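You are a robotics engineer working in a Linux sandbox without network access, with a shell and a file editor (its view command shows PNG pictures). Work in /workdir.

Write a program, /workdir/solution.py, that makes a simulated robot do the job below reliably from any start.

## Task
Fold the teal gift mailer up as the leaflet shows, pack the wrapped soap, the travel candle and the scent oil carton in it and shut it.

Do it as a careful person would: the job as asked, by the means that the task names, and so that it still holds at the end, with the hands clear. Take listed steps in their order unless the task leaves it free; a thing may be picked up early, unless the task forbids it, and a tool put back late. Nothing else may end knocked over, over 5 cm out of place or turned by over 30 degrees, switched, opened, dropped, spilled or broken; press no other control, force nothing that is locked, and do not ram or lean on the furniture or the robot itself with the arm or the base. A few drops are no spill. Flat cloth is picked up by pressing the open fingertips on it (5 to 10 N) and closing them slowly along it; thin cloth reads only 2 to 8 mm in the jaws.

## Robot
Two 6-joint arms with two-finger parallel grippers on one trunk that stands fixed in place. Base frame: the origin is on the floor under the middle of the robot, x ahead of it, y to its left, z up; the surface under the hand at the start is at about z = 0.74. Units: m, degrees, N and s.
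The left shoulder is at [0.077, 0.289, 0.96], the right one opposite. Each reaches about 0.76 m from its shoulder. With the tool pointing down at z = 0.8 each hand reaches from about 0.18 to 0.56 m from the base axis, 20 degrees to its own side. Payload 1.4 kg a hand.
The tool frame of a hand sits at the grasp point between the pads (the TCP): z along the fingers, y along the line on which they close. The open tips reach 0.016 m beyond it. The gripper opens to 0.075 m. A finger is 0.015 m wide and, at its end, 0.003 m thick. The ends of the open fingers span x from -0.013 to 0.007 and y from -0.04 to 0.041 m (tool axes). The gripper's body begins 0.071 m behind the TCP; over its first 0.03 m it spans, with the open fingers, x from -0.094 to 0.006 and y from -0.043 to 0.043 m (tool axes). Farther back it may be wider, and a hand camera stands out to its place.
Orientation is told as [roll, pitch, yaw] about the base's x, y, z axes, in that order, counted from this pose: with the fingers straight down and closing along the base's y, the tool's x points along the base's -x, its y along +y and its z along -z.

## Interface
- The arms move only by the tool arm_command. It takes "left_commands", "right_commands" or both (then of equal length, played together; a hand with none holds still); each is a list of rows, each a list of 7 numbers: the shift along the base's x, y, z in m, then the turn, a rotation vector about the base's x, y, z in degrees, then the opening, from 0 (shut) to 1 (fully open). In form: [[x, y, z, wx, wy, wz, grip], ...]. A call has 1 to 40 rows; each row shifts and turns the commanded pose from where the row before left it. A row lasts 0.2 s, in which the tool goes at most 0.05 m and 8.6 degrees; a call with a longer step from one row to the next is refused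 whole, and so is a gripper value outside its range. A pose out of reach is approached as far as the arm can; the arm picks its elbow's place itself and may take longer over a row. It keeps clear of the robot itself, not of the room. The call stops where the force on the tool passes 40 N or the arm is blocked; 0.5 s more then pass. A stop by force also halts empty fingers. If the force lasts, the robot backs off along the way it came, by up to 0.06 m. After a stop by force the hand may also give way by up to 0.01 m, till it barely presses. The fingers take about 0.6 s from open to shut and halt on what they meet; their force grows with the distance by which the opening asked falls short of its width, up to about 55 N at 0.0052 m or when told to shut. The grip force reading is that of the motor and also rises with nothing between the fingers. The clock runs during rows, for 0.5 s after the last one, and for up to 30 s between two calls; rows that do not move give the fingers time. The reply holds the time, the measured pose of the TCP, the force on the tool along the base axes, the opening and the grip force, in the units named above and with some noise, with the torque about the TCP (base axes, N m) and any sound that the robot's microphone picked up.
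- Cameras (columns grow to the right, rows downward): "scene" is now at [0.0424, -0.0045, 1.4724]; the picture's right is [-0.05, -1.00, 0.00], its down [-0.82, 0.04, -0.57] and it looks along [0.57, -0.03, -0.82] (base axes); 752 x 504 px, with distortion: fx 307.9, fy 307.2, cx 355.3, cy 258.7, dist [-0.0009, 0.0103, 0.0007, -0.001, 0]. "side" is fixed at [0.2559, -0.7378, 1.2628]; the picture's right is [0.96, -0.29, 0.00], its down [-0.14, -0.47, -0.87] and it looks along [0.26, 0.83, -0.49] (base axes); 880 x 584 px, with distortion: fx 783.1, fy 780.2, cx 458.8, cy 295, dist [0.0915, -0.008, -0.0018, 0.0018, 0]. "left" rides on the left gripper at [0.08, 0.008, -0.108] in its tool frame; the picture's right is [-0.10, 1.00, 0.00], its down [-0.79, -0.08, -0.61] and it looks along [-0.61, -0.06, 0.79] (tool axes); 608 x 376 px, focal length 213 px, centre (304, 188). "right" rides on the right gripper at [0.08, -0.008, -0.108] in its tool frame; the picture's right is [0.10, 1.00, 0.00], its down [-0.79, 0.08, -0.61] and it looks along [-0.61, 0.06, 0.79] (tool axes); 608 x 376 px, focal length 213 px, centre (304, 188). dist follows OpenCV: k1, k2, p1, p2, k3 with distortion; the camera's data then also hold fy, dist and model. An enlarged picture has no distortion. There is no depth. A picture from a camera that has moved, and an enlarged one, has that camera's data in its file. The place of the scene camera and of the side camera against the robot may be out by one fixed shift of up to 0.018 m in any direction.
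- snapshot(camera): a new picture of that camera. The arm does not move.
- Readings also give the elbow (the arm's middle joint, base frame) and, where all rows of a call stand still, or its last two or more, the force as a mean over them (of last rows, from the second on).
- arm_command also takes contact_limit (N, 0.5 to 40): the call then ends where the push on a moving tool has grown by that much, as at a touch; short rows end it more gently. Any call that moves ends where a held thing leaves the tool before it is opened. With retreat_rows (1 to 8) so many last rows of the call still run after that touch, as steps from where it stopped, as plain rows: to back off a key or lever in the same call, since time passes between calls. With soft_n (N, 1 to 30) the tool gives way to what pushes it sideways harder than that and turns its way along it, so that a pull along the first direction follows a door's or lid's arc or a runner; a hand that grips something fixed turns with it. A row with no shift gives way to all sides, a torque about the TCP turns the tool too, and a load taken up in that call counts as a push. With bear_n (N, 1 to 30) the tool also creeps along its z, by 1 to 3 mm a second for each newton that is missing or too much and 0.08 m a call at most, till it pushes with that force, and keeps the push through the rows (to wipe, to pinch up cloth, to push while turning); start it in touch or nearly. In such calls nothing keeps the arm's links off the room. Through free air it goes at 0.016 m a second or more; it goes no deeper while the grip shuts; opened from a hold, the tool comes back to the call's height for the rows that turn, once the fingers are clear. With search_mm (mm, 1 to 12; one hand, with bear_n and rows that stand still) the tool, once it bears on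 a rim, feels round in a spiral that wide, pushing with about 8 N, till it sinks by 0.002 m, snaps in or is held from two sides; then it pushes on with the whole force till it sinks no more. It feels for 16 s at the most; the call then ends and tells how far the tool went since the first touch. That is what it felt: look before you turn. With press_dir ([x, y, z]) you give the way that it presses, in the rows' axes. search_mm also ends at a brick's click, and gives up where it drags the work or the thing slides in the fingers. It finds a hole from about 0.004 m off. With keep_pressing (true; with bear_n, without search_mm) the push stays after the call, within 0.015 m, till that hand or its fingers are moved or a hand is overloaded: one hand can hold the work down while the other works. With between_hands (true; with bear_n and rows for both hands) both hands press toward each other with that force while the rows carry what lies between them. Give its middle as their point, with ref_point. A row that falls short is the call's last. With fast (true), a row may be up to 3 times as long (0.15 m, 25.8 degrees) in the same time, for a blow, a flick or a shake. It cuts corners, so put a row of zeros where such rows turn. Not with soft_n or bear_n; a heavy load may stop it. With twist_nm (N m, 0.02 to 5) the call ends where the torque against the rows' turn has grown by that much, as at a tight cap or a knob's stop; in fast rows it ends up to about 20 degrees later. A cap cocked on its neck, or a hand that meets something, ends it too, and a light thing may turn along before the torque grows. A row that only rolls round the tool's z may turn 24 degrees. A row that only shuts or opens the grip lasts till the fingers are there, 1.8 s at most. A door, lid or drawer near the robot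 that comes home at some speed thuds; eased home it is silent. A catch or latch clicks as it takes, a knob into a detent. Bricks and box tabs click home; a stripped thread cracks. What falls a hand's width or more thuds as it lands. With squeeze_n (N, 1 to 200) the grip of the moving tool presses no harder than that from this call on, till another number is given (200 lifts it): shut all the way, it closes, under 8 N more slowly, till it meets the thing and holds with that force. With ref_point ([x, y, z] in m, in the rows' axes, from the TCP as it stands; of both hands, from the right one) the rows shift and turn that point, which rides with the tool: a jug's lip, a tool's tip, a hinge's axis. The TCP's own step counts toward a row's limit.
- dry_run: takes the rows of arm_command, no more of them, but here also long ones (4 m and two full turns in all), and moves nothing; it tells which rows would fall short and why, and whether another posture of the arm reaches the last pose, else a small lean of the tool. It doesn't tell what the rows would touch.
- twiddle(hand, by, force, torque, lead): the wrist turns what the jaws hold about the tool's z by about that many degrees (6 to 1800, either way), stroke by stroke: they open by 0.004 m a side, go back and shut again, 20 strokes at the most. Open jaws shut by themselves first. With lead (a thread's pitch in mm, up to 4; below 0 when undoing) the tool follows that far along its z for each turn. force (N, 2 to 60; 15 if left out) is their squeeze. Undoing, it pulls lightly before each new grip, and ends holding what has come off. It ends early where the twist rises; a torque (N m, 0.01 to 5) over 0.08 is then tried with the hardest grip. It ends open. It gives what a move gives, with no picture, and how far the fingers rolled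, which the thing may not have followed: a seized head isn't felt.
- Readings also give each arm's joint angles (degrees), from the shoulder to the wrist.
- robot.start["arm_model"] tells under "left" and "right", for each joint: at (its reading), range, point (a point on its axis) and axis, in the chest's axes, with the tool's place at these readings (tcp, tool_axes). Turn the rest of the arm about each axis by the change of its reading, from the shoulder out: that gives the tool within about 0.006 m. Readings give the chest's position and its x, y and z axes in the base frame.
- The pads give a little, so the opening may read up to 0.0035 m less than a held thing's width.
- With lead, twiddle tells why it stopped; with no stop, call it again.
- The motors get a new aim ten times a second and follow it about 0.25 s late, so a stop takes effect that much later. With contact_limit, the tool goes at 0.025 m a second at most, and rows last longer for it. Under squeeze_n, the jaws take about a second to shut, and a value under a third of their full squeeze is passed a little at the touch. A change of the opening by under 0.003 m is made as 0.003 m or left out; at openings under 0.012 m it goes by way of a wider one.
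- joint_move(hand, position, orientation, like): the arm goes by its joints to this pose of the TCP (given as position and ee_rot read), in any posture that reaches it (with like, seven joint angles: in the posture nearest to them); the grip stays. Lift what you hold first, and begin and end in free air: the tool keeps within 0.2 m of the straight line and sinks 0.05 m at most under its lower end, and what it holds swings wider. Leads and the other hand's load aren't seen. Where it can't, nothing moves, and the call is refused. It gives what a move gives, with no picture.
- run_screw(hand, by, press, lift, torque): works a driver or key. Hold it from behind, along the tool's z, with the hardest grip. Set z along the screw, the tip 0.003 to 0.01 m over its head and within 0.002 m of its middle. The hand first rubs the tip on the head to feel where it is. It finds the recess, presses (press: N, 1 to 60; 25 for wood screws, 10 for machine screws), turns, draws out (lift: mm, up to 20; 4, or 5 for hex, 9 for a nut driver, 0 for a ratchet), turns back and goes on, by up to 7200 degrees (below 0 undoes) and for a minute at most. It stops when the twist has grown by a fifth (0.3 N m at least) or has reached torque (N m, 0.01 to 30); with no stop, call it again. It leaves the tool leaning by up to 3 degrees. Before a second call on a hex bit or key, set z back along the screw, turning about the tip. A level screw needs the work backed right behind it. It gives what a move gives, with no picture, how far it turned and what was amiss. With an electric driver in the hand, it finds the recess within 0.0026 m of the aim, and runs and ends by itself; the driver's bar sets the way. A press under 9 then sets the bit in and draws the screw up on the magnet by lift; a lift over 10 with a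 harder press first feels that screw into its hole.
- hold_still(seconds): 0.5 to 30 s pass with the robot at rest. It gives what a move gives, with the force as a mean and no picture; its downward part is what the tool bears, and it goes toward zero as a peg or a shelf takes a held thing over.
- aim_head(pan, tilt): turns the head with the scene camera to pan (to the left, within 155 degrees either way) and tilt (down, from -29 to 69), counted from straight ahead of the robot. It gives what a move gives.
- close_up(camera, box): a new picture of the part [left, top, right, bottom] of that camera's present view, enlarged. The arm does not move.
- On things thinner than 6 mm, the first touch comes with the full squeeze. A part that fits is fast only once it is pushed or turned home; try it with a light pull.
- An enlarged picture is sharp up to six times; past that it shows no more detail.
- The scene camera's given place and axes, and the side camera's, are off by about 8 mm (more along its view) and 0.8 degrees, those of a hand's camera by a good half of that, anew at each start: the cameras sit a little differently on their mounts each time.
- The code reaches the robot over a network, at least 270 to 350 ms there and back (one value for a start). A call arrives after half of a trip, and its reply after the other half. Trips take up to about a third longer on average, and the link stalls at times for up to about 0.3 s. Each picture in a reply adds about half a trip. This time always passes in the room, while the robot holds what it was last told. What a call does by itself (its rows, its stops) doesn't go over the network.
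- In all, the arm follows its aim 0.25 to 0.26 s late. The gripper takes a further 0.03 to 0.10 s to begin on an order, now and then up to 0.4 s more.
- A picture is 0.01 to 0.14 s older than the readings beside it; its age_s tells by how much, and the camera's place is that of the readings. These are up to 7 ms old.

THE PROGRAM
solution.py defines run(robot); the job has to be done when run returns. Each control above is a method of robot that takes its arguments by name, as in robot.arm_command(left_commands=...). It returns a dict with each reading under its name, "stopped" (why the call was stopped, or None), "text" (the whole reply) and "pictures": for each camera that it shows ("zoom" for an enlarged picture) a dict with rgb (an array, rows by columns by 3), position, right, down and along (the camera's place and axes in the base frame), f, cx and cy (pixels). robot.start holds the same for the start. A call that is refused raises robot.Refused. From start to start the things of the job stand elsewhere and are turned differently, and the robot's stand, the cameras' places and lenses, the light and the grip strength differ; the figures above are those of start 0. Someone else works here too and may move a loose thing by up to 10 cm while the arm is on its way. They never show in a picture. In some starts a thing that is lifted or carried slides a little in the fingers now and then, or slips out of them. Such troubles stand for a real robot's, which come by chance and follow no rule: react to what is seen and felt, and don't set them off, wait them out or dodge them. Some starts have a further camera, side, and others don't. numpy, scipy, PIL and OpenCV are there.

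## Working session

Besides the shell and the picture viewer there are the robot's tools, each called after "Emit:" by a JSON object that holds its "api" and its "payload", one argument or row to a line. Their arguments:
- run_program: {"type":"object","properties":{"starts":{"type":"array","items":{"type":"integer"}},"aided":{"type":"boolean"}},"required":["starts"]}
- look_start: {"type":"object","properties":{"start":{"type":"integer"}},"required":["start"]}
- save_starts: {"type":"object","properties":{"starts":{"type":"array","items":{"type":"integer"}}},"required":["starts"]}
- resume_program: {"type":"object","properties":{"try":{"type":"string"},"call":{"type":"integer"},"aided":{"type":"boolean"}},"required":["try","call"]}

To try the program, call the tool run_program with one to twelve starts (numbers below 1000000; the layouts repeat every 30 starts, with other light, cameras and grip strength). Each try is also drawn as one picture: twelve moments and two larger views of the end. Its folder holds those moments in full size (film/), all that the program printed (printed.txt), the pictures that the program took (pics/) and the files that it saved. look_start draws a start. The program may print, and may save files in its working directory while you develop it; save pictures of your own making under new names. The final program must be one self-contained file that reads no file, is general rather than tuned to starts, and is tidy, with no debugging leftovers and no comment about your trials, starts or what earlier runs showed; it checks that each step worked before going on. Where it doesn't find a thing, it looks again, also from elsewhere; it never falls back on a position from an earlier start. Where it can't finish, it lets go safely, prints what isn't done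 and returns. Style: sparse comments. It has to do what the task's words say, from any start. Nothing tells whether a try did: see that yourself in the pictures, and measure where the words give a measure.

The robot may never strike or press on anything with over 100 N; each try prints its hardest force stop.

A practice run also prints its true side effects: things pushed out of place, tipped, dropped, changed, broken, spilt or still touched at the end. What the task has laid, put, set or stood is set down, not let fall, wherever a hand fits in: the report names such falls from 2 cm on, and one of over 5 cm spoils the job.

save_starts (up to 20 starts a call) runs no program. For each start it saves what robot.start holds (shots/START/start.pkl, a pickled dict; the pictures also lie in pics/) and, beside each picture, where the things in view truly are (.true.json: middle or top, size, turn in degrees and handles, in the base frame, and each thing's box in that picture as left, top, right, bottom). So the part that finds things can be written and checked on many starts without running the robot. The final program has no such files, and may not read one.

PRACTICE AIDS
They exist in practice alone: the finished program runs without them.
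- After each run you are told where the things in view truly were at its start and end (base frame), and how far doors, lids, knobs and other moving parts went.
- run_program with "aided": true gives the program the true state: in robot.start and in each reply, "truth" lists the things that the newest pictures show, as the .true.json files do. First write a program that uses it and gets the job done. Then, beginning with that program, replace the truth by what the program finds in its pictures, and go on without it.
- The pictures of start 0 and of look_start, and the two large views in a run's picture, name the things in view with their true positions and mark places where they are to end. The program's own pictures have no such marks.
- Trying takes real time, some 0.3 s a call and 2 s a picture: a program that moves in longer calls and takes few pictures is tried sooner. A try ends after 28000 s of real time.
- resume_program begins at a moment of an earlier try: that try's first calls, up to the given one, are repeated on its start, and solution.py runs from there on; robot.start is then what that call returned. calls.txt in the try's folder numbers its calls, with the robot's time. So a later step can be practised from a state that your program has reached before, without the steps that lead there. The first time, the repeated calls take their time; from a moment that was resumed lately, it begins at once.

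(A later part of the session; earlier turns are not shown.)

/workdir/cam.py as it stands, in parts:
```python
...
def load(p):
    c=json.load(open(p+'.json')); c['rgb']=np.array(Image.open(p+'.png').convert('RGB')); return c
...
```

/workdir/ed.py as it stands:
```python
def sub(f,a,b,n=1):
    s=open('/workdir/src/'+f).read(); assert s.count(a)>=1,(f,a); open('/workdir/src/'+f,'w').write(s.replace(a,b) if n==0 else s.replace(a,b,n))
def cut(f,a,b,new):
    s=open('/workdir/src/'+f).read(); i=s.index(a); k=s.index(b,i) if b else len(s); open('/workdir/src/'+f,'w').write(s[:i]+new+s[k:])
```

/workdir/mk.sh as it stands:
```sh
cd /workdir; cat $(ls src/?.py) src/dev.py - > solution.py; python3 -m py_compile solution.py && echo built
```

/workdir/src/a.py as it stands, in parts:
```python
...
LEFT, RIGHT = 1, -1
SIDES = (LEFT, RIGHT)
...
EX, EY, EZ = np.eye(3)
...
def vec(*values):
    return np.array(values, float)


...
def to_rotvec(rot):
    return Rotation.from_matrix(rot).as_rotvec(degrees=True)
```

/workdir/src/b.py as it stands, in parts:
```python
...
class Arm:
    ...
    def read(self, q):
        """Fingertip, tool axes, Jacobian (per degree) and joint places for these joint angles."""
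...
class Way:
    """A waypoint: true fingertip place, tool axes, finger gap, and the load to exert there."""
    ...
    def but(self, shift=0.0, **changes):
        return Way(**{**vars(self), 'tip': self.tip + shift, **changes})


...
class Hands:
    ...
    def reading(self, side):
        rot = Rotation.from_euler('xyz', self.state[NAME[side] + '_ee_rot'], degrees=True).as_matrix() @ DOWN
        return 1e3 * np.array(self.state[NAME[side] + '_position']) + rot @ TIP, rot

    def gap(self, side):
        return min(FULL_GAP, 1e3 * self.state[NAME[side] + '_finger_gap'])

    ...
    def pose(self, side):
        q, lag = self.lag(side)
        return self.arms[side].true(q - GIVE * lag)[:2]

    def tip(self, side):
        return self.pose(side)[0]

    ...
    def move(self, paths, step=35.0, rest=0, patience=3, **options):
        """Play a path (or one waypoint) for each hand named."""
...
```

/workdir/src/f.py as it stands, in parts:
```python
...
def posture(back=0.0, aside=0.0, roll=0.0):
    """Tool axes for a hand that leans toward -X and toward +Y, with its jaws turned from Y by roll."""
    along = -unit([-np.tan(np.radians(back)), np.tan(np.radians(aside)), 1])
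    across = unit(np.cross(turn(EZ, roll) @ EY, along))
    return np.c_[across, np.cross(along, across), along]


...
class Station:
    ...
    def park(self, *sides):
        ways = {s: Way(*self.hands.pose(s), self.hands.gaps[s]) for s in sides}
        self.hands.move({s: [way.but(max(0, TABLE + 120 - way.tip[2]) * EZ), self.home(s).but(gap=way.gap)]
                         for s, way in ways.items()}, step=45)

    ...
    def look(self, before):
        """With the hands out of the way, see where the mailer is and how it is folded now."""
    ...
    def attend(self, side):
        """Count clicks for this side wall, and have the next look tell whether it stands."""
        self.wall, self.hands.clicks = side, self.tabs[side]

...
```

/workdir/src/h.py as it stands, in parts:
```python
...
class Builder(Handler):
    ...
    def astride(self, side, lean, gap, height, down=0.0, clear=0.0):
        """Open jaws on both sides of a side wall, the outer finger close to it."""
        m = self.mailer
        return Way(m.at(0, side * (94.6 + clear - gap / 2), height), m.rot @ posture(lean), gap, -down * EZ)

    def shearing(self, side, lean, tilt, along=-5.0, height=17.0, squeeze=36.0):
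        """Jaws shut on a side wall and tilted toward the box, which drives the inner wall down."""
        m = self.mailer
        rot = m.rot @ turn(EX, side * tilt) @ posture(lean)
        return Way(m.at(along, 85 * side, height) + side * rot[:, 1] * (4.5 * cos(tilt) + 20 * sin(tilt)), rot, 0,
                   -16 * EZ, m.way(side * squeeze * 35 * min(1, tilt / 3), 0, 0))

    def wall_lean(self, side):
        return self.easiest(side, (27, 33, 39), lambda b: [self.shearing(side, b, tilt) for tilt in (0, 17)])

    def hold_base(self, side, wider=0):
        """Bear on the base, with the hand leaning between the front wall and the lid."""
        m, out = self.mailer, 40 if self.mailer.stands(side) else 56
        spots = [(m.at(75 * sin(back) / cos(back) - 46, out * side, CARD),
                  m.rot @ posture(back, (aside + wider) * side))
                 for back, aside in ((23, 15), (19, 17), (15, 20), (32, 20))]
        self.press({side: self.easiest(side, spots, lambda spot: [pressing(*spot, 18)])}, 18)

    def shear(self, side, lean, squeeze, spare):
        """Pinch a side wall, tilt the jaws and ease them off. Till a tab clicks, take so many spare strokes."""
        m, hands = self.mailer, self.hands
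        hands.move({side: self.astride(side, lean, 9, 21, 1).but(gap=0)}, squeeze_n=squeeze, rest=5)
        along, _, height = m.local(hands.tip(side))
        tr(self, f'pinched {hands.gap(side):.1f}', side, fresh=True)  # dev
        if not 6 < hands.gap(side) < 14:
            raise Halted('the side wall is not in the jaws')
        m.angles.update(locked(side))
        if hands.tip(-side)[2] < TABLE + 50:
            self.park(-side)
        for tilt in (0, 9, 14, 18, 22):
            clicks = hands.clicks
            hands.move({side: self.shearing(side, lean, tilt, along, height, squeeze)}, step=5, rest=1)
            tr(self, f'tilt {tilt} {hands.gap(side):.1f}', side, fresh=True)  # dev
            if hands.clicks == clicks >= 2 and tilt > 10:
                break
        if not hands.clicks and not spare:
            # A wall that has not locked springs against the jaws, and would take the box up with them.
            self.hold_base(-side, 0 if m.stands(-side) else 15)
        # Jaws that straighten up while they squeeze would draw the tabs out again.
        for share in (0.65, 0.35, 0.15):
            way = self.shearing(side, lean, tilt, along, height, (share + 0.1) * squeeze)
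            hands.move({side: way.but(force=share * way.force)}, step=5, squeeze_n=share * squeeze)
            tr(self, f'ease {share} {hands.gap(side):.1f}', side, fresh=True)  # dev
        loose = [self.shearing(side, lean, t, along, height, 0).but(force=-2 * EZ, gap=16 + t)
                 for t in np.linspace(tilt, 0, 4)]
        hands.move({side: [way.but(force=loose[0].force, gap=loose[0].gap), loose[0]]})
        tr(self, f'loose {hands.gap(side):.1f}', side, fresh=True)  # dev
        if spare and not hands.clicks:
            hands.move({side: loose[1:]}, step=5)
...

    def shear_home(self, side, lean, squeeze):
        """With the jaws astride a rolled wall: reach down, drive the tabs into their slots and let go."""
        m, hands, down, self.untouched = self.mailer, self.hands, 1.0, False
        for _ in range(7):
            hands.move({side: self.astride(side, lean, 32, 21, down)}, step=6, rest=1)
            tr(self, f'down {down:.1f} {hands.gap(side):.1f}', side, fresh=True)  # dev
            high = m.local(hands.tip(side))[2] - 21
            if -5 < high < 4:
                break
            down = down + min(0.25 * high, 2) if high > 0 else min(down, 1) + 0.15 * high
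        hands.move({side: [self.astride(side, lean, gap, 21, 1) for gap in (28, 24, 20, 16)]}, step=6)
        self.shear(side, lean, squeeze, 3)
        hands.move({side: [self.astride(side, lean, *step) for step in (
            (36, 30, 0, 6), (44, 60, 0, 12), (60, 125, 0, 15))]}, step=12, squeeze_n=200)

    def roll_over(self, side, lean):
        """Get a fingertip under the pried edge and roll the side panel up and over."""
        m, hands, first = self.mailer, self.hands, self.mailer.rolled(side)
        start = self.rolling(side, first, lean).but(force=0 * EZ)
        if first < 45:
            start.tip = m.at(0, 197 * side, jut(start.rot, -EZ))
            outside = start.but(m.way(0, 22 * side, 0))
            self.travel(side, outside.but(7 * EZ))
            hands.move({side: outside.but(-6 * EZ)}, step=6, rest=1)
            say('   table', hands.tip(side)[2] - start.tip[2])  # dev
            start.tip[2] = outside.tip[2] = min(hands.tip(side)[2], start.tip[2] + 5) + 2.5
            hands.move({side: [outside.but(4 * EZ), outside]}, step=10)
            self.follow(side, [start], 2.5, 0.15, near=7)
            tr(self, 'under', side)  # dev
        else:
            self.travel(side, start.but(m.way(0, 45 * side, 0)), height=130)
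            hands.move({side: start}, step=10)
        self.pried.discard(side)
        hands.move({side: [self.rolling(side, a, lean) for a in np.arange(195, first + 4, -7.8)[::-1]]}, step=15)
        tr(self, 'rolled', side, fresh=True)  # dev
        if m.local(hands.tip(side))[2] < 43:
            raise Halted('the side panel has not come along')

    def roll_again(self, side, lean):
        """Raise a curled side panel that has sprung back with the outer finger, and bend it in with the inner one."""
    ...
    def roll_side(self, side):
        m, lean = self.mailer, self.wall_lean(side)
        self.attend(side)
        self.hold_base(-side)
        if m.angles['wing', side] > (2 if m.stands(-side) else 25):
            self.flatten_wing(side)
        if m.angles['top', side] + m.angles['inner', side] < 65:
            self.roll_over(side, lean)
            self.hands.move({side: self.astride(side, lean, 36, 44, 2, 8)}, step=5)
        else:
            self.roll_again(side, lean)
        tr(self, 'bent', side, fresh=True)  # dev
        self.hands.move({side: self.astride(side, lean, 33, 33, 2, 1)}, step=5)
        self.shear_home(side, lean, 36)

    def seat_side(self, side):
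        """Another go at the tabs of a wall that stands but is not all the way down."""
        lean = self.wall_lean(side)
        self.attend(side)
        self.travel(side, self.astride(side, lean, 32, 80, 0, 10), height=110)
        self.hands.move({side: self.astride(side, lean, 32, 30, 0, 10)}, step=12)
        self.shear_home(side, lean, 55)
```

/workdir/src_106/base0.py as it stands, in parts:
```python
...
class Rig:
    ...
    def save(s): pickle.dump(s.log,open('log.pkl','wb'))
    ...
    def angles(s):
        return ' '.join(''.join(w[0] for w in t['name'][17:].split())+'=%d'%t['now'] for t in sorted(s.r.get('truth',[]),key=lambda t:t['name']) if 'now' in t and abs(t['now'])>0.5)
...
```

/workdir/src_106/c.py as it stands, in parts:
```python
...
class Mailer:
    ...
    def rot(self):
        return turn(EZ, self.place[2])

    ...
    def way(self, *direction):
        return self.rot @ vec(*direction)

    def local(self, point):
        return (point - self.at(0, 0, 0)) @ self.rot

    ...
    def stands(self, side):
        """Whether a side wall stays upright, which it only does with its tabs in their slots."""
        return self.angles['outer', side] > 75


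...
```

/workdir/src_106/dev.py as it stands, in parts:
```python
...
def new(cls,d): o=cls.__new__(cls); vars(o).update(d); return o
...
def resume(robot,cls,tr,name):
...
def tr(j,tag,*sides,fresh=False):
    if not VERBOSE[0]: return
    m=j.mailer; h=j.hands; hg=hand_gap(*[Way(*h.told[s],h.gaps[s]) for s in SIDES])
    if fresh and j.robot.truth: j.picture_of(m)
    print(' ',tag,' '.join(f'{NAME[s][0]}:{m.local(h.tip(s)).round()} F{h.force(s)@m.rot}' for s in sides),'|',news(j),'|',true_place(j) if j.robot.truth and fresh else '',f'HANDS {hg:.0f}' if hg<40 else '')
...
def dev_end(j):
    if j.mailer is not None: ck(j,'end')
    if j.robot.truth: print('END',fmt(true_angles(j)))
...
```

Emit:
{"api": "resume_program", "payload": {
  "try": "110_start259",
  "call": 217,
  "aided": true
}}

```text
start 259: the program ran to its end; ended at 713 s after 104 calls; force stops 0; side effects: none; picture: runs/112_start259/film.png
truly, at the start (base frame, m): teal gift mailer middle [0.44, 0.225, 0.741], turned -78.0 degrees; wrapped soap middle [0.534, -0.101, 0.759], turned 95.0 degrees; teal gift mailer inside top [0.443, 0.226, 0.743], turned -78.0 degrees; travel candle middle [0.444, -0.1, 0.761], turned 92.0 degrees; scent oil carton middle [0.359, -0.109, 0.761], turned 87.0 degrees; teal gift mailer front wall middle [0.36, 0.207, 0.741], turned to 0.0 degrees (shut 90.0, open 0.0); gift goods board middle [0.444, -0.104, 0.744], turned 92.0 degrees; teal gift mailer left front ear middle [0.337, 0.318, 0.741], turned to -0.0 degrees (shut 90.0, open 0.0); teal gift mailer right front ear middle [0.386, 0.097, 0.741], turned to -0.0 degrees (shut 90.0, open 0.0); teal gift mailer left outer wall middle [0.413, 0.343, 0.741], turned to -0.0 degrees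 (shut 90.0, open 0.0); teal gift mailer left wall top middle [0.407, 0.373, 0.741], turned to 0.0 degrees (shut 90.0, open 0.0); teal gift mailer right outer wall middle [0.466, 0.107, 0.741], turned to -0.0 degrees (shut 90.0, open 0.0); teal gift mailer right inner wall middle [0.479, 0.047, 0.741], turned to 0.0 degrees (shut 90.0, open 0.0); teal gift mailer back wall middle [0.519, 0.243, 0.741], turned to -0.0 degrees (shut 90.0, open 0.0); teal gift mailer left inner wall middle [0.4, 0.403, 0.741], turned to 0.0 degrees (shut 90.0, open 0.0); teal gift mailer right wall top middle [0.472, 0.077, 0.741], turned to 0.0 degrees (shut 90.0, open 0.0)
truly, at the end (base frame, m): teal gift mailer middle [0.389, 0.157, 0.741], turned -80.0 degrees; wrapped soap middle [0.534, -0.101, 0.759], turned 95.0 degrees; teal gift mailer inside top [0.392, 0.158, 0.743], turned -80.0 degrees; travel candle middle [0.444, -0.099, 0.761], turned 92.0 degrees; scent oil carton middle [0.359, -0.109, 0.761], turned 87.0 degrees; teal gift mailer left inner wall middle [0.356, 0.336, 0.749], turned to 13.7 degrees (shut 90.0, open 0.0); teal gift mailer left wall top middle [0.361, 0.307, 0.742], turned to 0.3 degrees (shut 90.0, open 0.0); teal gift mailer left front ear middle [0.303, 0.255, 0.766], turned to -22.0 degrees (shut 90.0, open 0.0); teal gift mailer left lid wing middle [0.436, 0.269, 0.849], turned to 10.8 degrees (shut 90.0, open 0.0); teal gift mailer left outer wall middle [0.367, 0.276, 0.742], turned to 0.7 degrees (shut 90.0, open 0.0); teal gift mailer left back ear middle [0.429, 0.28, 0.767], turned to -11.1 degrees (shut 90.0, open 0.0); teal gift mailer tuck flap middle [0.469, 0.172, 0.923], turned to -0.0 degrees (shut 90.0, open 0.0); teal gift mailer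 lid middle [0.457, 0.17, 0.848], turned to -0.0 degrees (shut 90.0, open 0.0); teal gift mailer front wall middle [0.331, 0.147, 0.768], turned to 81.3 degrees (shut 90.0, open 0.0); teal gift mailer back wall middle [0.446, 0.168, 0.769], turned to 81.5 degrees (shut 90.0, open 0.0); gift goods board middle [0.444, -0.104, 0.744], turned 92.0 degrees
truly, parts that move: teal gift mailer front wall turns from 90 (shut) to 0 (open) degrees: 0 at the start, 0 to 82.2 on the way, 81.3 at the end; teal gift mailer left front ear turns from 90 (shut) to 0 (open) degrees: -0 at the start, -23.2 to -0 on the way, -22 at the end; teal gift mailer right front ear turns from 90 (shut) to 0 (open) degrees: -0 at the start, -0 to 90.4 on the way, 85.2 at the end; teal gift mailer left outer wall turns from 90 (shut) to 0 (open) degrees: -0 at the start, -0 to 2.9 on the way, 0.7 at the end; teal gift mailer left wall top turns from 90 (shut) to 0 (open) degrees: 0 at the start, 0 to 0.4 on the way, 0.3 at the end; teal gift mailer right outer wall turns from 90 (shut) to 0 (open) degrees: -0 at the start, -0 to 90.6 on the way, 90.4 at the end; teal gift mailer right inner wall turns from 90 (shut) to 0 (open) degrees: 0 at the start, 0 to 119.4 on the way, 75 at the end; teal gift mailer back wall turns from 90 (shut) to 0 (open) degrees: -0 at the start, -0 to 82.2 on the way, 81.5 at the end
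4. 154.  11.] 
  tilt 22 18.0 r:[-11. -91.  22.] F[  0.8  -8.7 -11.8] |  | [394. 155.  11.] 
  ease 0.65 22.3 r:[-12. -94.  11.] F[ 0.1 -6.1 -5.1] | Rto=62 Rin=117 | [393. 156.  11.] 
  ease 0.35 22.8 r:[-11. -96.  12.] F[ 0.3 -3.6 -2. ] |  | [393. 156.  11.] 
  ease 0.15 23.1 r:[-11. -96.  15.] F[ 0.6 -1.9 -0.9] | Rto=61 Rin=119 | [393. 156.  11.] 
  loose 38.1 r:[ -11. -100.   14.] F[ 0.2  0.2 -1.8] |  | [392. 159.  10.] 
  upright 20.9 r:[-12. -92.   6.] F[ 0.2  0.  -1.3] | Rto=60 Rin=111 | [392. 151.  10.] 
  pinched 8.5 r:[ -9. -94.  14.] F[0.2 0.1 0.1] | Rto=62 Rin=118 | [393. 154.  10.] 
  tilt 0 8.5 r:[-15. -91.   7.] F[ -0.5  -0.7 -14.3] |  | [390. 151.  10.] 
  tilt 9 10.9 r:[-15. -91.  11.] F[ -0.6  -9.  -10.9] | Rto=65 Rin=114 | [391. 152.  11.] 
  tilt 14 12.6 r:[-14. -91.  19.] F[  0.7  -8.7 -12.7] |  | [391. 152.  11.] 
  tilt 18 15.8 r:[-14. -92.  19.] F[  0.5  -8.7 -11.5] |  | [391. 154.  11.] 
  tilt 22 18.2 r:[-14. -92.  21.] F[  0.7  -8.6 -11.3] | Lfrea=-22 | [391. 155.  11.] 
  ease 0.65 21.8 r:[-15. -95.  12.] F[ 0.2 -6.3 -4.3] | Rto=63 Rin=117 | [390. 155.  11.] 
  ease 0.35 22.4 r:[-14. -96.  13.] F[ 0.3 -3.7 -1.4] | Rto=60 Rin=119 | [391. 155.  11.] 
  ease 0.15 23.1 r:[-13. -96.  16.] F[ 0.7 -1.9 -0.4] |  | [391. 156.  11.] 
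  loose 38.1 r:[ -15. -100.   14.] F[ 0.7  0.4 -1.3] |  | [391. 159.   9.] 
  upright 23.0 r:[-15. -92.   6.] F[-0.2 -0.1 -0.3] | Rto=59 Rin=112 | [388. 151.  10.] 
  pinched 8.7 r:[ -8. -94.  16.] F[ 0.6  0.1 -0.6] | Rto=61 Rin=118 | [395. 155.  10.] 
  tilt 0 8.7 r:[-16. -93.   6.] F[ -0.5  -0.7 -13.6] |  | [390. 149.  10.] 
  tilt 9 9.9 r:[-14. -93.  14.] F[ -0.2  -8.9 -11.5] | Rto=64 Rin=116 | [391. 149.  11.] 
  tilt 14 12.2 r:[-15. -93.  20.] F[  0.5  -8.8 -12.2] |  | [391. 150.  11.] 
  tilt 18 15.0 r:[-14. -92.  20.] F[  0.4  -9.  -11. ] |  | [392. 153.  11.] 
  tilt 22 17.7 r:[-14. -92.  24.] F[  1.2  -8.5 -11.4] | Lfrea=-23 Rto=65 Rin=115 | [392. 153.  11.] 
  ease 0.65 21.9 r:[-14. -95.  11.] F[-0.3 -6.2 -3.4] | Lfrea=-22 Lou=1 Rto=62 Rin=117 | [391. 155.  10.] 
  ease 0.35 22.4 r:[-14. -96.  10.] F[ 0.3 -3.6 -0.1] |  | [391. 155.  10.] 
  ease 0.15 23.3 r:[-14. -97.  11.] F[ 0.3 -2.   1.8] | Rto=61 Rin=119 | [391. 155.  10.] 
  loose 38.2 r:[ -14. -104.   14.] F[ 0.4  0.8 -0.5] |  | [391. 155.  10.] 
  look 271 [370.9 166.   10.3] 0.85/362 Rfrea=80 Rbaea=40 | off [-18.1   9.    0.3] 
== end call 271 t=712
END front=81 back=82 Lfrea=-22 Lbaea=-11 Lin=14 Lwi=11 Rfrea=85 Rbaea=83 Rou=90 Rto=41 Rin=75
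```

```bash
cd /workdir && sed -n 2,22p runs/112_start259/printed.txt | cut -c1-130; python3 - <<'E'
from PIL import Image
import glob, json, numpy as np
fs=[f for f in sorted(glob.glob('/workdir/runs/111_start259/pics/*_zoom.png')) if json.load(open(f[:-3]+'json'))['position'][1]<-0.3 or json.load(open(f[:-3]+'json'))['position'][1]>0.3]
print(fs)
ims=[Image.fromarray((255*(np.asarray(Image.open(f).convert('RGB'))/255)**.6).astype('uint8')).resize((530,352)) for f in fs]
m=Image.new('RGB',(530*len(ims),352))
for i,im in enumerate(ims): m.paste(im,(530*i,0))
m.save('/tmp/s.png')
E
```

```text
  bent r:[ -8. -77.  36.] F[-0.2  0.7 -1.5] | front=81 back=82 Lfrea=-21 Lbaea=-11 Lin=14 Lwi=11 Rfrea=88 Rbaea=88 Rou=85 Rto=47 R
  down 1.0 32.1 r:[ -4. -79.  22.] F[ 1.  -0.1 -1.8] | Rou=88 Rto=52 Rin=99 | [396. 158.  11.] 
  pinched 8.3 r:[ -3. -90.  16.] F[-0.1 -0.3  0.3] | Rfrea=90 Rbaea=90 Rou=90 Rto=60 Rin=119 | [396. 158.  11.] 
  tilt 0 8.3 r:[ -6. -87.  17.] F[  0.3  -0.6 -16.5] |  | [393. 158.  11.] 
  tilt 9 11.2 r:[ -7. -86.  17.] F[ -0.   -6.4 -13.4] | Rto=66 Rin=114 | [393. 158.  11.] 
  tilt 14 14.6 r:[ -8. -88.  17.] F[ -0.1  -6.3 -12.6] | Rto=68 Rin=112 | [393. 158.  11.] 
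  tilt 18 17.5 r:[ -8. -89.  17.] F[ -0.2  -6.3 -11.8] | Rto=69 Rin=111 | [393. 158.  11.] 
  tilt 22 21.1 r:[ -8. -92.  17.] F[  0.2  -5.6 -11.5] | front=82 Rto=70 Rin=110 | [393. 158.  11.] 
  ease 0.65 21.4 r:[ -8. -92.  17.] F[ 0.5 -4.4 -6.5] |  | [393. 158.  11.] 
  ease 0.35 22.1 r:[ -7. -93.  16.] F[ 0.4 -2.8 -2.5] |  | [393. 158.  11.] 
  ease 0.15 23.0 r:[ -5. -95.  16.] F[-0.1 -1.7  0.4] |  | [394. 158.  12.] 
  loose 38.1 r:[ -7. -99.  16.] F[ 0.4  0.3 -0.9] | Rou=89 Rto=58 Rin=107 | [394. 148.  12.] 
  upright 19.6 r:[-12. -94.   6.] F[-0.  -0.2  0.2] | Rou=90 Rto=59 Rin=116 | [391. 150.  11.] 
  pinched 8.3 r:[ -8. -97.  10.] F[-0.1  0.1  1.5] | Rto=61 Rin=119 | [394. 152.  11.] 
  tilt 0 8.3 r:[-14. -92.   6.] F[  0.2  -0.3 -15.6] |  | [391. 150.  10.] 
  tilt 9 10.0 r:[-12. -92.  12.] F[ -0.1  -9.  -12.3] | Rto=66 Rin=114 | [393. 150.  11.] 
  tilt 14 12.1 r:[-10. -90.  18.] F[  0.6  -8.8 -12.8] |  | [394. 153.  11.] 
  tilt 18 15.5 r:[-10. -92.  19.] F[  0.7  -8.6 -12.2] |  | [394. 154.  11.] 
  tilt 22 18.0 r:[-11. -91.  22.] F[  0.8  -8.7 -11.8] |  | [394. 155.  11.] 
  ease 0.65 22.3 r:[-12. -94.  11.] F[ 0.1 -6.1 -5.1] | Rto=62 Rin=117 | [393. 156.  11.] 
  ease 0.35 22.8 r:[-11. -96.  12.] F[ 0.3 -3.6 -2. ] |  | [393. 156.  11.] 
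['/workdir/runs/111_start259/pics/278_zoom.png', '/workdir/runs/111_start259/pics/285_zoom.png', '/workdir/runs/111_start259/pics/292_zoom.png']
```

View /tmp/s.png

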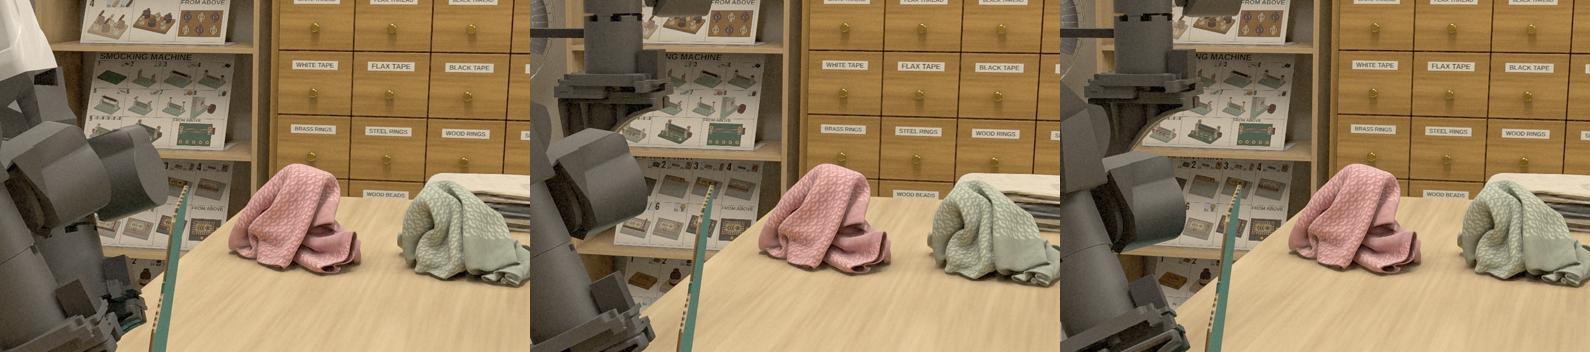

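```bash
cd /workdir && python3 - <<'E'
import re
old=open('src_106/h.py').read(); i=old.index('    def shear_home('); k=old.index('    def roll_over(')
from ed import *
cut('h.py','    def shear(','    def roll_over(',old[i:k].replace('self.hold_base(-side)','self.hold_base(-side, 0 if m.stands(-side) else 15)'))
E
diff src/h.py src_106/h.py
sh mk.sh <<'E'
def run(robot):
    j=resume(robot,Job,'109_start259','roll_side-1'); h=j.hands; h.state.update({k:v for k,v in robot.start.items() if k!='pictures'}); h.goals={}
    print([ (k,v) for k,v in robot.start.items() if 'reach' in k or 'stop' in k or 'joint a' in k or 'finger' in k or 'contact' in k])
    h.told={s:h.reading(s) for s in SIDES}; h.gaps={LEFT:0,RIGHT:0}; h.trims={s:0 for s in SIDES}
    m=j.mailer; m.place=vec(390.5,203.5,10.3); j.untouched=False
    tr(j,'start',LEFT,RIGHT,fresh=True); print(to_rotvec(m.rot.T@h.pose(RIGHT)[1]@posture(27).T), j.wall_lean(RIGHT))
E
```

```text
200c200
<     def hold_base(self, side, wider=0):
---
>     def hold_base(self, side):
203,204c203
<         spots = [(m.at(75 * sin(back) / cos(back) - 46, out * side, CARD),
<                   m.rot @ posture(back, (aside + wider) * side))
---
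>         spots = [(m.at(75 * sin(back) / cos(back) - 46, out * side, CARD), m.rot @ posture(back, aside * side))
235c234
<             self.hold_base(-side, 0 if m.stands(-side) else 15)
---
>             self.hold_base(-side)
built
```

Emit:
{"api": "resume_program", "payload": {
  "try": "106_start259",
  "call": 201,
  "aided": true
}}

```text
start 259: the program ran to its end; ended at 519 s after 1 calls; force stops 0; side effects: gift mailer right side is still touched; gift mailer right inner is still touched; picture: runs/113_start259/film.png
truly, at the start (base frame, m): teal gift mailer middle [0.44, 0.225, 0.741], turned -78.0 degrees; wrapped soap middle [0.534, -0.101, 0.759], turned 95.0 degrees; teal gift mailer inside top [0.443, 0.226, 0.743], turned -78.0 degrees; travel candle middle [0.444, -0.1, 0.761], turned 92.0 degrees; scent oil carton middle [0.359, -0.109, 0.761], turned 87.0 degrees; teal gift mailer front wall middle [0.36, 0.207, 0.741], turned to 0.0 degrees (shut 90.0, open 0.0); gift goods board middle [0.444, -0.104, 0.744], turned 92.0 degrees; teal gift mailer left front ear middle [0.337, 0.318, 0.741], turned to -0.0 degrees (shut 90.0, open 0.0); teal gift mailer right front ear middle [0.386, 0.097, 0.741], turned to -0.0 degrees (shut 90.0, open 0.0); teal gift mailer left outer wall middle [0.413, 0.343, 0.741], turned to -0.0 degrees (shut 90.0, open 0.0); teal gift mailer left wall top middle [0.407, 0.373, 0.741], turned to 0.0 degrees (shut 90.0, open 0.0); teal gift mailer right outer wall middle [0.466, 0.107, 0.741], turned to -0.0 degrees (shut 90.0, open 0.0); teal gift mailer right inner wall middle [0.479, 0.047, 0.741], turned to 0.0 degrees (shut 90.0, open 0.0); teal gift mailer back wall middle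 [0.519, 0.243, 0.741], turned to -0.0 degrees (shut 90.0, open 0.0); teal gift mailer left inner wall middle [0.4, 0.403, 0.741], turned to 0.0 degrees (shut 90.0, open 0.0); teal gift mailer right wall top middle [0.472, 0.077, 0.741], turned to 0.0 degrees (shut 90.0, open 0.0)
truly, at the end (base frame, m): teal gift mailer middle [0.405, 0.186, 0.741], turned -79.0 degrees; wrapped soap middle [0.534, -0.101, 0.759], turned 95.0 degrees; teal gift mailer inside top [0.409, 0.187, 0.743], turned -79.0 degrees; travel candle middle [0.444, -0.099, 0.761], turned 92.0 degrees; scent oil carton middle [0.359, -0.109, 0.761], turned 87.0 degrees; teal gift mailer right inner wall middle [0.421, 0.101, 0.771], turned to 106.9 degrees (shut 90.0, open 0.0); teal gift mailer right outer wall middle [0.422, 0.095, 0.769], turned to 90.5 degrees (shut 90.0, open 0.0); teal gift mailer right wall top middle [0.422, 0.098, 0.797], turned to 73.3 degrees (shut 90.0, open 0.0); teal gift mailer right front ear middle [0.388, 0.091, 0.771], turned to 90.0 degrees (shut 90.0, open 0.0); teal gift mailer right back ear middle [0.455, 0.104, 0.77], turned to 90.0 degrees (shut 90.0, open 0.0); teal gift mailer front wall middle [0.348, 0.175, 0.768], turned to 82.2 degrees (shut 90.0, open 0.0); teal gift mailer right lid wing middle [0.488, 0.098, 0.849], turned to 0.0 degrees (shut 90.0, open 0.0); teal gift mailer back wall middle [0.461, 0.197, 0.769], turned to 83.5 degrees (shut 90.0, open 0.0); teal gift mailer lid middle [0.469, 0.198, 0.848], turned to 1.0 degrees (shut 90.0, open 0.0); teal gift mailer tuck flap middle [0.476, 0.2, 0.924], turned to -0.0 degrees (shut 90.0, open 0.0); gift goods board middle [0.444, -0.104, 0.744], turned 92.0 degrees
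truly, parts that move: teal gift mailer front wall turns from 90 (shut) to 0 (open) degrees: 0 at the start, 0 to 149.4 on the way, 82.2 at the end; teal gift mailer left front ear turns from 90 (shut) to 0 (open) degrees: -0 at the start, -34.6 to -0 on the way, -21.4 at the end; teal gift mailer right front ear turns from 90 (shut) to 0 (open) degrees: -0 at the start, -34.6 to 168.9 on the way, 90 at the end; teal gift mailer left outer wall turns from 90 (shut) to 0 (open) degrees: -0 at the start, -0.1 to 0.5 on the way, 0 at the end; teal gift mailer left wall top turns from 90 (shut) to 0 (open) degrees: 0 at the start, 0 to 2.7 on the way, 0.5 at the end; teal gift mailer right outer wall turns from 90 (shut) to 0 (open) degrees: -0 at the start, -0.1 to 90.5 on the way, 90.5 at the end; teal gift mailer right inner wall turns from 90 (shut) to 0 (open) degrees: 0 at the start, 0 to 134.6 on the way, 106.9 at the end; teal gift mailer back wall turns from 90 (shut) to 0 (open) degrees: -0 at the start, -0.1 to 148.2 on the way, 83.5 at the end
[('stopped', None), ('left_contact_force', [-0.8, -0.3, -1.2]), ('left_finger_gap', 0.0), ('left_finger_force', 35.3), ('left_joint angles', [-30.7, 4.7, 0.0, 110.1, 65.2, 90.8, -32.4]), ('right_contact_force', [0.0, 1.0, 16.3]), ('right_finger_gap', 0.0143), ('right_finger_force', 31.2), ('right_joint angles', [54.8, 67.1, 0.0, 47.4, 52.5, 115.6, 39.7])]
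  start l:[-93. 279. 179.] F[ 0. -0. -0.] r:[  -9. -100.   17.] F[ 0.  0. -0.] | front=82 back=84 lid=1 Lfrea=-25 Lbaea=-13 Lin=14 Lwi=11 Rfrea=90 Rbaea=90 Rou=90 Rto=73 Rin=107 | [405. 186.  11.] 
[-12.2   2.7  -0.1] 27
```

```bash
cd /workdir && cat > /tmp/exp.py <<'E'
def run(robot):
    j=resume(robot,Job,'110_start259','roll_side-1'); h=j.hands; s=RIGHT
    j.look(j.mailer); m=j.mailer; lean=j.wall_lean(s); j.attend(s); j.hold_base(-s,15); j.roll_again(s,lean); j.untouched=False
    h.move({s: j.astride(s, lean, 33, 33, 2, 1)}, step=5)
    def T(tag): tr(j,f'{tag} g{h.gap(s):.1f} f{h.state["right_finger_force"]}',s,fresh=True)
    def pinch(z,sq):
        h.move({s:[j.astride(s,lean,g,z,1) for g in (24,20,16,16)]},step=6)
        h.move({s:j.astride(s,lean,9,z,1).but(gap=0)},squeeze_n=sq,rest=6); T(f'pinch {z} {sq}')
        return m.local(h.tip(s))
    def release():
        w=Way(*h.pose(s),0); h.move({s:[w,w.but(gap=h.gap(s)+9),w.but(gap=h.gap(s)+9)]},step=6)
    for z,sq,steps in VARS:
        a,_,ht=pinch(z,sq)
        for tilt,down in steps:
            a,_,ht=m.local(h.tip(s))
            h.move({s:j.shearing(s,lean,tilt,-5,ht,sq).but(force=-down*EZ)},step=5,rest=1); T(f'  tilt {tilt} down {down}')
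            if h.clicks>=2: return
            if m.local(h.tip(s))[2]<9: break
        release()
E
(cat /tmp/exp.py; echo "VARS=[(36,8,[(0,8),(0,14),(0,19),(0,24)]),(36,15,[(0,16),(6,16),(12,16),(12,22),(12,27)]),(36,25,[(0,24),(9,24),(14,24),(18,27)]),(42,36,[(0,16),(9,16),(14,16),(18,24)])]") | sh mk.sh
```

```text
built
```

Emit:
{"api": "resume_program", "payload": {
  "try": "110_start259",
  "call": 217,
  "aided": true
}}

```text
start 259: the program ran to its end; ended at 676 s after 58 calls; force stops 0; side effects: gift mailer is still touched; gift mailer right side is still touched; gift mailer right inner is still touched; picture: runs/114_start259/film.png
truly, at the start (base frame, m): teal gift mailer middle [0.44, 0.225, 0.741], turned -78.0 degrees; wrapped soap middle [0.534, -0.101, 0.759], turned 95.0 degrees; teal gift mailer inside top [0.443, 0.226, 0.743], turned -78.0 degrees; travel candle middle [0.444, -0.1, 0.761], turned 92.0 degrees; scent oil carton middle [0.359, -0.109, 0.761], turned 87.0 degrees; teal gift mailer front wall middle [0.36, 0.207, 0.741], turned to 0.0 degrees (shut 90.0, open 0.0); gift goods board middle [0.444, -0.104, 0.744], turned 92.0 degrees; teal gift mailer left front ear middle [0.337, 0.318, 0.741], turned to -0.0 degrees (shut 90.0, open 0.0); teal gift mailer right front ear middle [0.386, 0.097, 0.741], turned to -0.0 degrees (shut 90.0, open 0.0); teal gift mailer left outer wall middle [0.413, 0.343, 0.741], turned to -0.0 degrees (shut 90.0, open 0.0); teal gift mailer left wall top middle [0.407, 0.373, 0.741], turned to 0.0 degrees (shut 90.0, open 0.0); teal gift mailer right outer wall middle [0.466, 0.107, 0.741], turned to -0.0 degrees (shut 90.0, open 0.0); teal gift mailer right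 inner wall middle [0.479, 0.047, 0.741], turned to 0.0 degrees (shut 90.0, open 0.0); teal gift mailer back wall middle [0.519, 0.243, 0.741], turned to -0.0 degrees (shut 90.0, open 0.0); teal gift mailer left inner wall middle [0.4, 0.403, 0.741], turned to 0.0 degrees (shut 90.0, open 0.0); teal gift mailer right wall top middle [0.472, 0.077, 0.741], turned to 0.0 degrees (shut 90.0, open 0.0)
truly, at the end (base frame, m): teal gift mailer middle [0.396, 0.157, 0.741], turned -80.0 degrees; wrapped soap middle [0.534, -0.101, 0.759], turned 95.0 degrees; teal gift mailer inside top [0.4, 0.158, 0.743], turned -80.0 degrees; travel candle middle [0.444, -0.099, 0.761], turned 92.0 degrees; scent oil carton middle [0.359, -0.109, 0.761], turned 87.0 degrees; teal gift mailer right front ear middle [0.379, 0.063, 0.771], turned to 89.3 degrees (shut 90.0, open 0.0); teal gift mailer right inner wall middle [0.411, 0.078, 0.774], turned to 105.6 degrees (shut 90.0, open 0.0); teal gift mailer right wall top middle [0.412, 0.068, 0.798], turned to 60.0 degrees (shut 90.0, open 0.0); teal gift mailer right outer wall middle [0.413, 0.065, 0.769], turned to 89.1 degrees (shut 90.0, open 0.0); teal gift mailer right back ear middle [0.446, 0.075, 0.771], turned to 89.3 degrees (shut 90.0, open 0.0); teal gift mailer left front ear middle [0.311, 0.255, 0.766], turned to -21.4 degrees (shut 90.0, open 0.0); teal gift mailer left outer wall middle [0.374, 0.276, 0.742], turned to 0.1 degrees (shut 90.0, open 0.0); teal gift mailer front wall middle [0.339, 0.147, 0.768], turned to 82.4 degrees (shut 90.0, open 0.0); teal gift mailer left wall top middle [0.368, 0.307, 0.742], turned to 0.4 degrees (shut 90.0, open 0.0); teal gift mailer left back ear middle [0.436, 0.28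, 0.767], turned to -11.1 degrees (shut 90.0, open 0.0); teal gift mailer right lid wing middle [0.481, 0.07, 0.849], turned to 0.0 degrees (shut 90.0, open 0.0)
truly, parts that move: teal gift mailer front wall turns from 90 (shut) to 0 (open) degrees: 0 at the start, 0 to 82.4 on the way, 82.4 at the end; teal gift mailer left front ear turns from 90 (shut) to 0 (open) degrees: -0 at the start, -21.4 to -0 on the way, -21.4 at the end; teal gift mailer right front ear turns from 90 (shut) to 0 (open) degrees: -0 at the start, -0 to 90 on the way, 89.3 at the end; teal gift mailer left outer wall turns from 90 (shut) to 0 (open) degrees: -0 at the start, -0 to 0.1 on the way, 0.1 at the end; teal gift mailer left wall top turns from 90 (shut) to 0 (open) degrees: 0 at the start, 0 to 0.4 on the way, 0.4 at the end; teal gift mailer right outer wall turns from 90 (shut) to 0 (open) degrees: -0 at the start, -0 to 90.5 on the way, 89.1 at the end; teal gift mailer right inner wall turns from 90 (shut) to 0 (open) degrees: 0 at the start, 0 to 119.4 on the way, 105.6 at the end; teal gift mailer back wall turns from 90 (shut) to 0 (open) degrees: -0 at the start, -0 to 82.1 on the way, 82.1 at the end
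  look 168 [378.2 167.1  10.5] 0.86/365 front=81 back=79 lid=4 Lfrea=-20 Lbaea=-12 Lto=3 Lin=12 Lwi=11 Rfrea=76 Rbaea=62 Rou=50 Rto=46 Rin=71 | off [-17.8   9.1  -0.5] 
  pinch 36 8 g8.8 f7.3 r:[ -6. -91.  28.] F[-0.5 -0.6  1.4] | front=81 back=82 Lfrea=-21 Lbaea=-11 Lin=14 Lwi=11 Rfrea=90 Rbaea=90 Rou=90 Rto=60 Rin=119 | [396. 158.  11.] 
    tilt 0 down 8 g8.8 f7.8 r:[ -5. -89.  28.] F[-0.1 -0.4 -7.8] | Rto=61 Rin=118 | [396. 158.  11.] 
    tilt 0 down 14 g9.0 f7.8 r:[ -6. -88.  24.] F[ -0.9  -0.8 -12.3] |  | [396. 158.  11.] 
    tilt 0 down 19 g9.2 f9.0 r:[ -8. -87.   9.] F[ -2.6  -1.8 -13.4] | Rto=63 Rin=117 | [396. 158.  11.] 
    tilt 0 down 24 g9.2 f8.8 r:[-11. -87.   5.] F[ -0.4  -1.  -23.1] |  | [396. 158.  11.] 
  pinch 36 15 g8.7 f17.3 r:[ -7. -91.  27.] F[-0.2 -0.7  1.3] | Rto=60 Rin=119 | [396. 158.  11.] 
    tilt 0 down 16 g8.7 f17.7 r:[ -7. -87.  28.] F[  0.1  -0.6 -16.4] |  | [396. 158.  11.] 
    tilt 6 down 16 g9.7 f22.5 r:[ -8. -88.  28.] F[ -0.4  -3.3 -14.5] | Rto=63 Rin=117 | [396. 158.  11.] 
    tilt 12 down 16 g12.8 f16.9 r:[ -9. -88.  28.] F[  0.   -3.1 -14.2] | Rto=65 Rin=114 | [396. 158.  11.] 
    tilt 12 down 22 g12.8 f16.8 r:[-10. -88.  27.] F[ -0.3  -3.2 -20.3] |  | [396. 158.  11.] 
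    tilt 12 down 27 g12.9 f18.0 r:[-10. -89.  24.] F[ -0.8  -3.2 -24.7] | Rto=66 Rin=114 | [396. 158.  11.] 
  pinch 36 25 g8.3 f34.8 r:[ -8. -91.  27.] F[-0.4 -0.7  1.4] | Rto=61 Rin=119 | [396. 158.  11.] 
    tilt 0 down 24 g8.3 f35.5 r:[-10. -88.  27.] F[ -0.3  -0.9 -24.2] |  | [396. 158.  11.] 
    tilt 9 down 24 g10.9 f28.8 r:[-11. -87.  27.] F[ -0.2  -4.9 -22.3] | Rto=67 Rin=113 | [396. 158.  11.] 
    tilt 14 down 24 g12.9 f26.0 r:[-12. -88.  26.] F[ -0.5  -4.9 -21.2] | Rto=69 Rin=111 | [396. 158.  11.] 
    tilt 18 down 27 g15.1 f29.5 r:[-13. -90.  23.] F[ -0.7  -4.7 -23.3] | Rto=70 Rin=110 | [396. 158.  11.] 
  pinch 42 36 g8.3 f34.4 r:[ -9. -91.  31.] F[-0.5 -1.   2.1] | Rto=60 Rin=119 | [396. 158.  11.] 
    tilt 0 down 16 g8.3 f34.8 r:[ -9. -88.  32.] F[  0.2  -0.7 -16.5] |  | [396. 157.  10.] 
    tilt 9 down 16 g11.1 f31.6 r:[-10. -88.  32.] F[ -0.2  -6.2 -13.4] | Rto=70 Rin=110 | [396. 157.  11.] 
    tilt 14 down 16 g13.1 f32.1 r:[-11. -88.  32.] F[ -0.1  -6.2 -12.7] | front=82 Rto=72 Rin=108 | [396. 157.  11.] 
    tilt 18 down 24 g15.0 f32.8 r:[-13. -89.  30.] F[ -0.5  -6.3 -20.2] | Rto=75 Rin=105 | [396. 157.  11.]
```

```bash
cd /workdir && (cat /tmp/exp.py; echo "VARS=[(48,36,[(0,24),(9,24),(14,24),(18,24),(22,24)]),(44,55,[(0,24),(9,24),(14,24),(18,24),(22,24)])]") | sed 's/a,_,ht=pinch(z,sq)/a,_,ht=pinch(z,sq); j.park(LEFT)/' | sh mk.sh
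```

```text
built
```

Emit:
{"api": "resume_program", "payload": {
  "try": "110_start259",
  "call": 217,
  "aided": true
}}

```text
start 259: the program ran to its end; ended at 632 s after 37 calls; force stops 0; side effects: gift mailer right side is still touched; gift mailer right inner is still touched; picture: runs/115_start259/film.png
truly, at the start (base frame, m): teal gift mailer middle [0.44, 0.225, 0.741], turned -78.0 degrees; wrapped soap middle [0.534, -0.101, 0.759], turned 95.0 degrees; teal gift mailer inside top [0.443, 0.226, 0.743], turned -78.0 degrees; travel candle middle [0.444, -0.1, 0.761], turned 92.0 degrees; scent oil carton middle [0.359, -0.109, 0.761], turned 87.0 degrees; teal gift mailer front wall middle [0.36, 0.207, 0.741], turned to 0.0 degrees (shut 90.0, open 0.0); gift goods board middle [0.444, -0.104, 0.744], turned 92.0 degrees; teal gift mailer left front ear middle [0.337, 0.318, 0.741], turned to -0.0 degrees (shut 90.0, open 0.0); teal gift mailer right front ear middle [0.386, 0.097, 0.741], turned to -0.0 degrees (shut 90.0, open 0.0); teal gift mailer left outer wall middle [0.413, 0.343, 0.741], turned to -0.0 degrees (shut 90.0, open 0.0); teal gift mailer left wall top middle [0.407, 0.373, 0.741], turned to 0.0 degrees (shut 90.0, open 0.0); teal gift mailer right outer wall middle [0.466, 0.107, 0.741], turned to -0.0 degrees (shut 90.0, open 0.0); teal gift mailer right inner wall middle [0.479, 0.047, 0.741], turned to 0.0 degrees (shut 90.0, open 0.0); teal gift mailer back wall middle [0.519, 0.243, 0.741], turned to -0.0 degrees (shut 90.0, open 0.0); teal gift mailer left inner wall middle [0.4, 0.403, 0.741], turned to 0.0 degrees (shut 90.0, open 0.0); teal gift mailer right wall top middle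 [0.472, 0.077, 0.741], turned to 0.0 degrees (shut 90.0, open 0.0)
truly, at the end (base frame, m): teal gift mailer middle [0.397, 0.155, 0.741], turned -79.0 degrees; wrapped soap middle [0.534, -0.101, 0.759], turned 95.0 degrees; teal gift mailer inside top [0.401, 0.156, 0.743], turned -79.0 degrees; travel candle middle [0.444, -0.099, 0.761], turned 92.0 degrees; scent oil carton middle [0.359, -0.109, 0.761], turned 87.0 degrees; teal gift mailer right wall top middle [0.413, 0.068, 0.797], turned to 80.3 degrees (shut 90.0, open 0.0); teal gift mailer right front ear middle [0.38, 0.061, 0.77], turned to 90.0 degrees (shut 90.0, open 0.0); teal gift mailer right inner wall middle [0.413, 0.07, 0.771], turned to 100.2 degrees (shut 90.0, open 0.0); teal gift mailer right outer wall middle [0.414, 0.064, 0.769], turned to 90.5 degrees (shut 90.0, open 0.0); teal gift mailer right back ear middle [0.447, 0.073, 0.77], turned to 90.0 degrees (shut 90.0, open 0.0); teal gift mailer front wall middle [0.341, 0.145, 0.769], turned to 82.8 degrees (shut 90.0, open 0.0); teal gift mailer right lid wing middle [0.481, 0.067, 0.849], turned to 0.0 degrees (shut 90.0, open 0.0); teal gift mailer back wall middle [0.453, 0.166, 0.769], turned to 82.8 degrees (shut 90.0, open 0.0); teal gift mailer lid middle [0.463, 0.168, 0.848], turned to 0.6 degrees (shut 90.0, open 0.0); gift goods board middle [0.444, -0.104, 0.744], turned 92.0 degrees; teal gift mailer tuck flap middle [0.471, 0.169, 0.924], turned to -0.0 degrees (shut 90.0, open 0.0)
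truly, parts that move: teal gift mailer front wall turns from 90 (shut) to 0 (open) degrees: 0 at the start, 0 to 82.8 on the way, 82.8 at the end; teal gift mailer left front ear turns from 90 (shut) to 0 (open) degrees: -0 at the start, -21.4 to -0 on the way, -21.4 at the end; teal gift mailer right front ear turns from 90 (shut) to 0 (open) degrees: -0 at the start, -0 to 90 on the way, 90 at the end; teal gift mailer left outer wall turns from 90 (shut) to 0 (open) degrees: -0 at the start, -0 to 0.1 on the way, 0.1 at the end; teal gift mailer left wall top turns from 90 (shut) to 0 (open) degrees: 0 at the start, 0 to 0.4 on the way, 0.4 at the end; teal gift mailer right outer wall turns from 90 (shut) to 0 (open) degrees: -0 at the start, -0 to 90.5 on the way, 90.5 at the end; teal gift mailer right inner wall turns from 90 (shut) to 0 (open) degrees: 0 at the start, 0 to 121 on the way, 100.2 at the end; teal gift mailer back wall turns from 90 (shut) to 0 (open) degrees: -0 at the start, -0 to 82.8 on the way, 82.8 at the end
  look 168 [378.2 167.1  10.5] 0.86/365 front=81 back=80 lid=4 Lfrea=-20 Lbaea=-12 Lto=3 Lin=12 Lwi=11 Rfrea=76 Rbaea=62 Rou=50 Rto=46 Rin=71 | off [-17.8   9.1  -0.5] 
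  pinch 48 36 g8.2 f36.4 r:[ -7. -93.  36.] F[-0.7 -0.5  2.1] | front=81 back=82 Lfrea=-21 Lbaea=-11 Lin=14 Lwi=11 Rfrea=90 Rbaea=90 Rou=90 Rto=58 Rin=121 | [397. 157.  11.] 
    tilt 0 down 24 g8.2 f36.1 r:[-12. -92.  36.] F[  0.4  -0.4 -25.4] | Rto=60 Rin=120 | [394. 153.  10.] 
    tilt 9 down 24 g10.9 f32.9 r:[-13. -92.  36.] F[ -0.   -6.  -22.3] | Rto=65 Rin=115 | [394. 153.  10.] 
    tilt 14 down 24 g12.9 f32.9 r:[-13. -93.  36.] F[ -0.1  -5.9 -21.5] | Rto=66 Rin=114 | [394. 153.  10.] 
    tilt 18 down 24 g14.6 f31.8 r:[-13. -94.  36.] F[ -0.1  -5.7 -20.9] |  | [394. 153.  10.] 
    tilt 22 down 24 g16.5 f30.5 r:[-14. -95.  36.] F[ -0.1  -5.5 -20.5] | Rto=67 Rin=112 | [394. 153.  10.] 
  pinch 44 55 g8.5 f18.6 r:[ -5. -91.  38.] F[ 0.3 -0.   0.2] | Rto=61 Rin=119 | [398. 158.  11.] 
    tilt 0 down 24 g8.7 f19.0 r:[-10. -89.  37.] F[ -0.   -0.6 -24.5] |  | [397. 155.  10.] 
    tilt 9 down 24 g10.9 f50.6 r:[-11. -88.  37.] F[ -0.5  -8.9 -20.9] | Rto=70 Rin=110 | [397. 155.  10.] 
    tilt 14 down 24 g12.6 f50.0 r:[-11. -91.  36.] F[ -1.   -8.9 -19.5] | front=82 Rto=75 Rin=106 | [397. 155.  10.] 
    tilt 18 down 24 g13.9 f50.0 r:[-11. -91.  36.] F[ -0.9  -8.7 -18.9] | Rto=77 Rin=103 | [397. 155.  10.] 
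  ! 203 arm_command None ['heard: click, click']
    tilt 22 down 24 g15.8 f50.3 r:[-11. -92.  37.] F[ -0.7  -8.3 -18.6] | back=83 Rto=80 Rin=100 | [397. 155.  11.]
```

```bash
cd /workdir && python3 - <<'E'
from ed import *
sub('h.py','''    def shearing(self, side, lean, tilt, along=-5.0, height=17.0, squeeze=36.0):''','''    def shearing(self, side, lean, tilt, along=-5.0, height=17.0, squeeze=36.0, bear=16.0):''')
sub('h.py','''                   -16 * EZ, m.way(side * squeeze''','''                   -bear * EZ, m.way(side * squeeze''')
sub('h.py','''    def shear_home(self, side, lean, squeeze):''','''    def shear_home(self, side, lean, squeeze, level=21, bear=16):''')
sub('h.py','self.astride(side, lean, 32, 21, down)','self.astride(side, lean, 32, level, down)')
sub('h.py','m.local(hands.tip(side))[2] - 21','m.local(hands.tip(side))[2] - level')
sub('h.py','self.astride(side, lean, gap, 21, 1)','self.astride(side, lean, gap, level, 1)')
sub('h.py','self.astride(side, lean, 9, 21, 1)','self.astride(side, lean, 9, level, 1)')
sub('h.py','self.shearing(side, lean, tilt, along, height, squeeze)}','self.shearing(side, lean, tilt, along, height, squeeze, bear)}')
sub('h.py','(share + 0.1) * squeeze)','(share + 0.1) * squeeze, bear)')
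cut('h.py',"        if m.angles['top', side] + m.angles['inner', side] < 65:",'    def seat_side','''        if m.angles['top', side] + m.angles['inner', side] < 65:
            self.roll_over(side, lean)
            self.hands.move({side: self.astride(side, lean, 36, 44, 2, 8)}, step=5)
            tr(self, 'bent', side, fresh=True)  # dev
            self.hands.move({side: self.astride(side, lean, 33, 33, 2, 1)}, step=5)
            self.shear_home(side, lean, 36)
        else:
            # The tabs of a curled wall start further from their slots, which takes a higher and harder pinch.
            self.roll_again(side, lean)
            self.shear_home(side, lean, 55, 37, 24)

''')
E
sh mk.sh <<'E'
def run(robot):
    j=resume(robot,Job,'110_start259','roll_side-1')
    j.look(j.mailer)
    j.roll_side(RIGHT); j.park(*SIDES); j.look(j.mailer); dev_end(j)
E
```

```text
built
```

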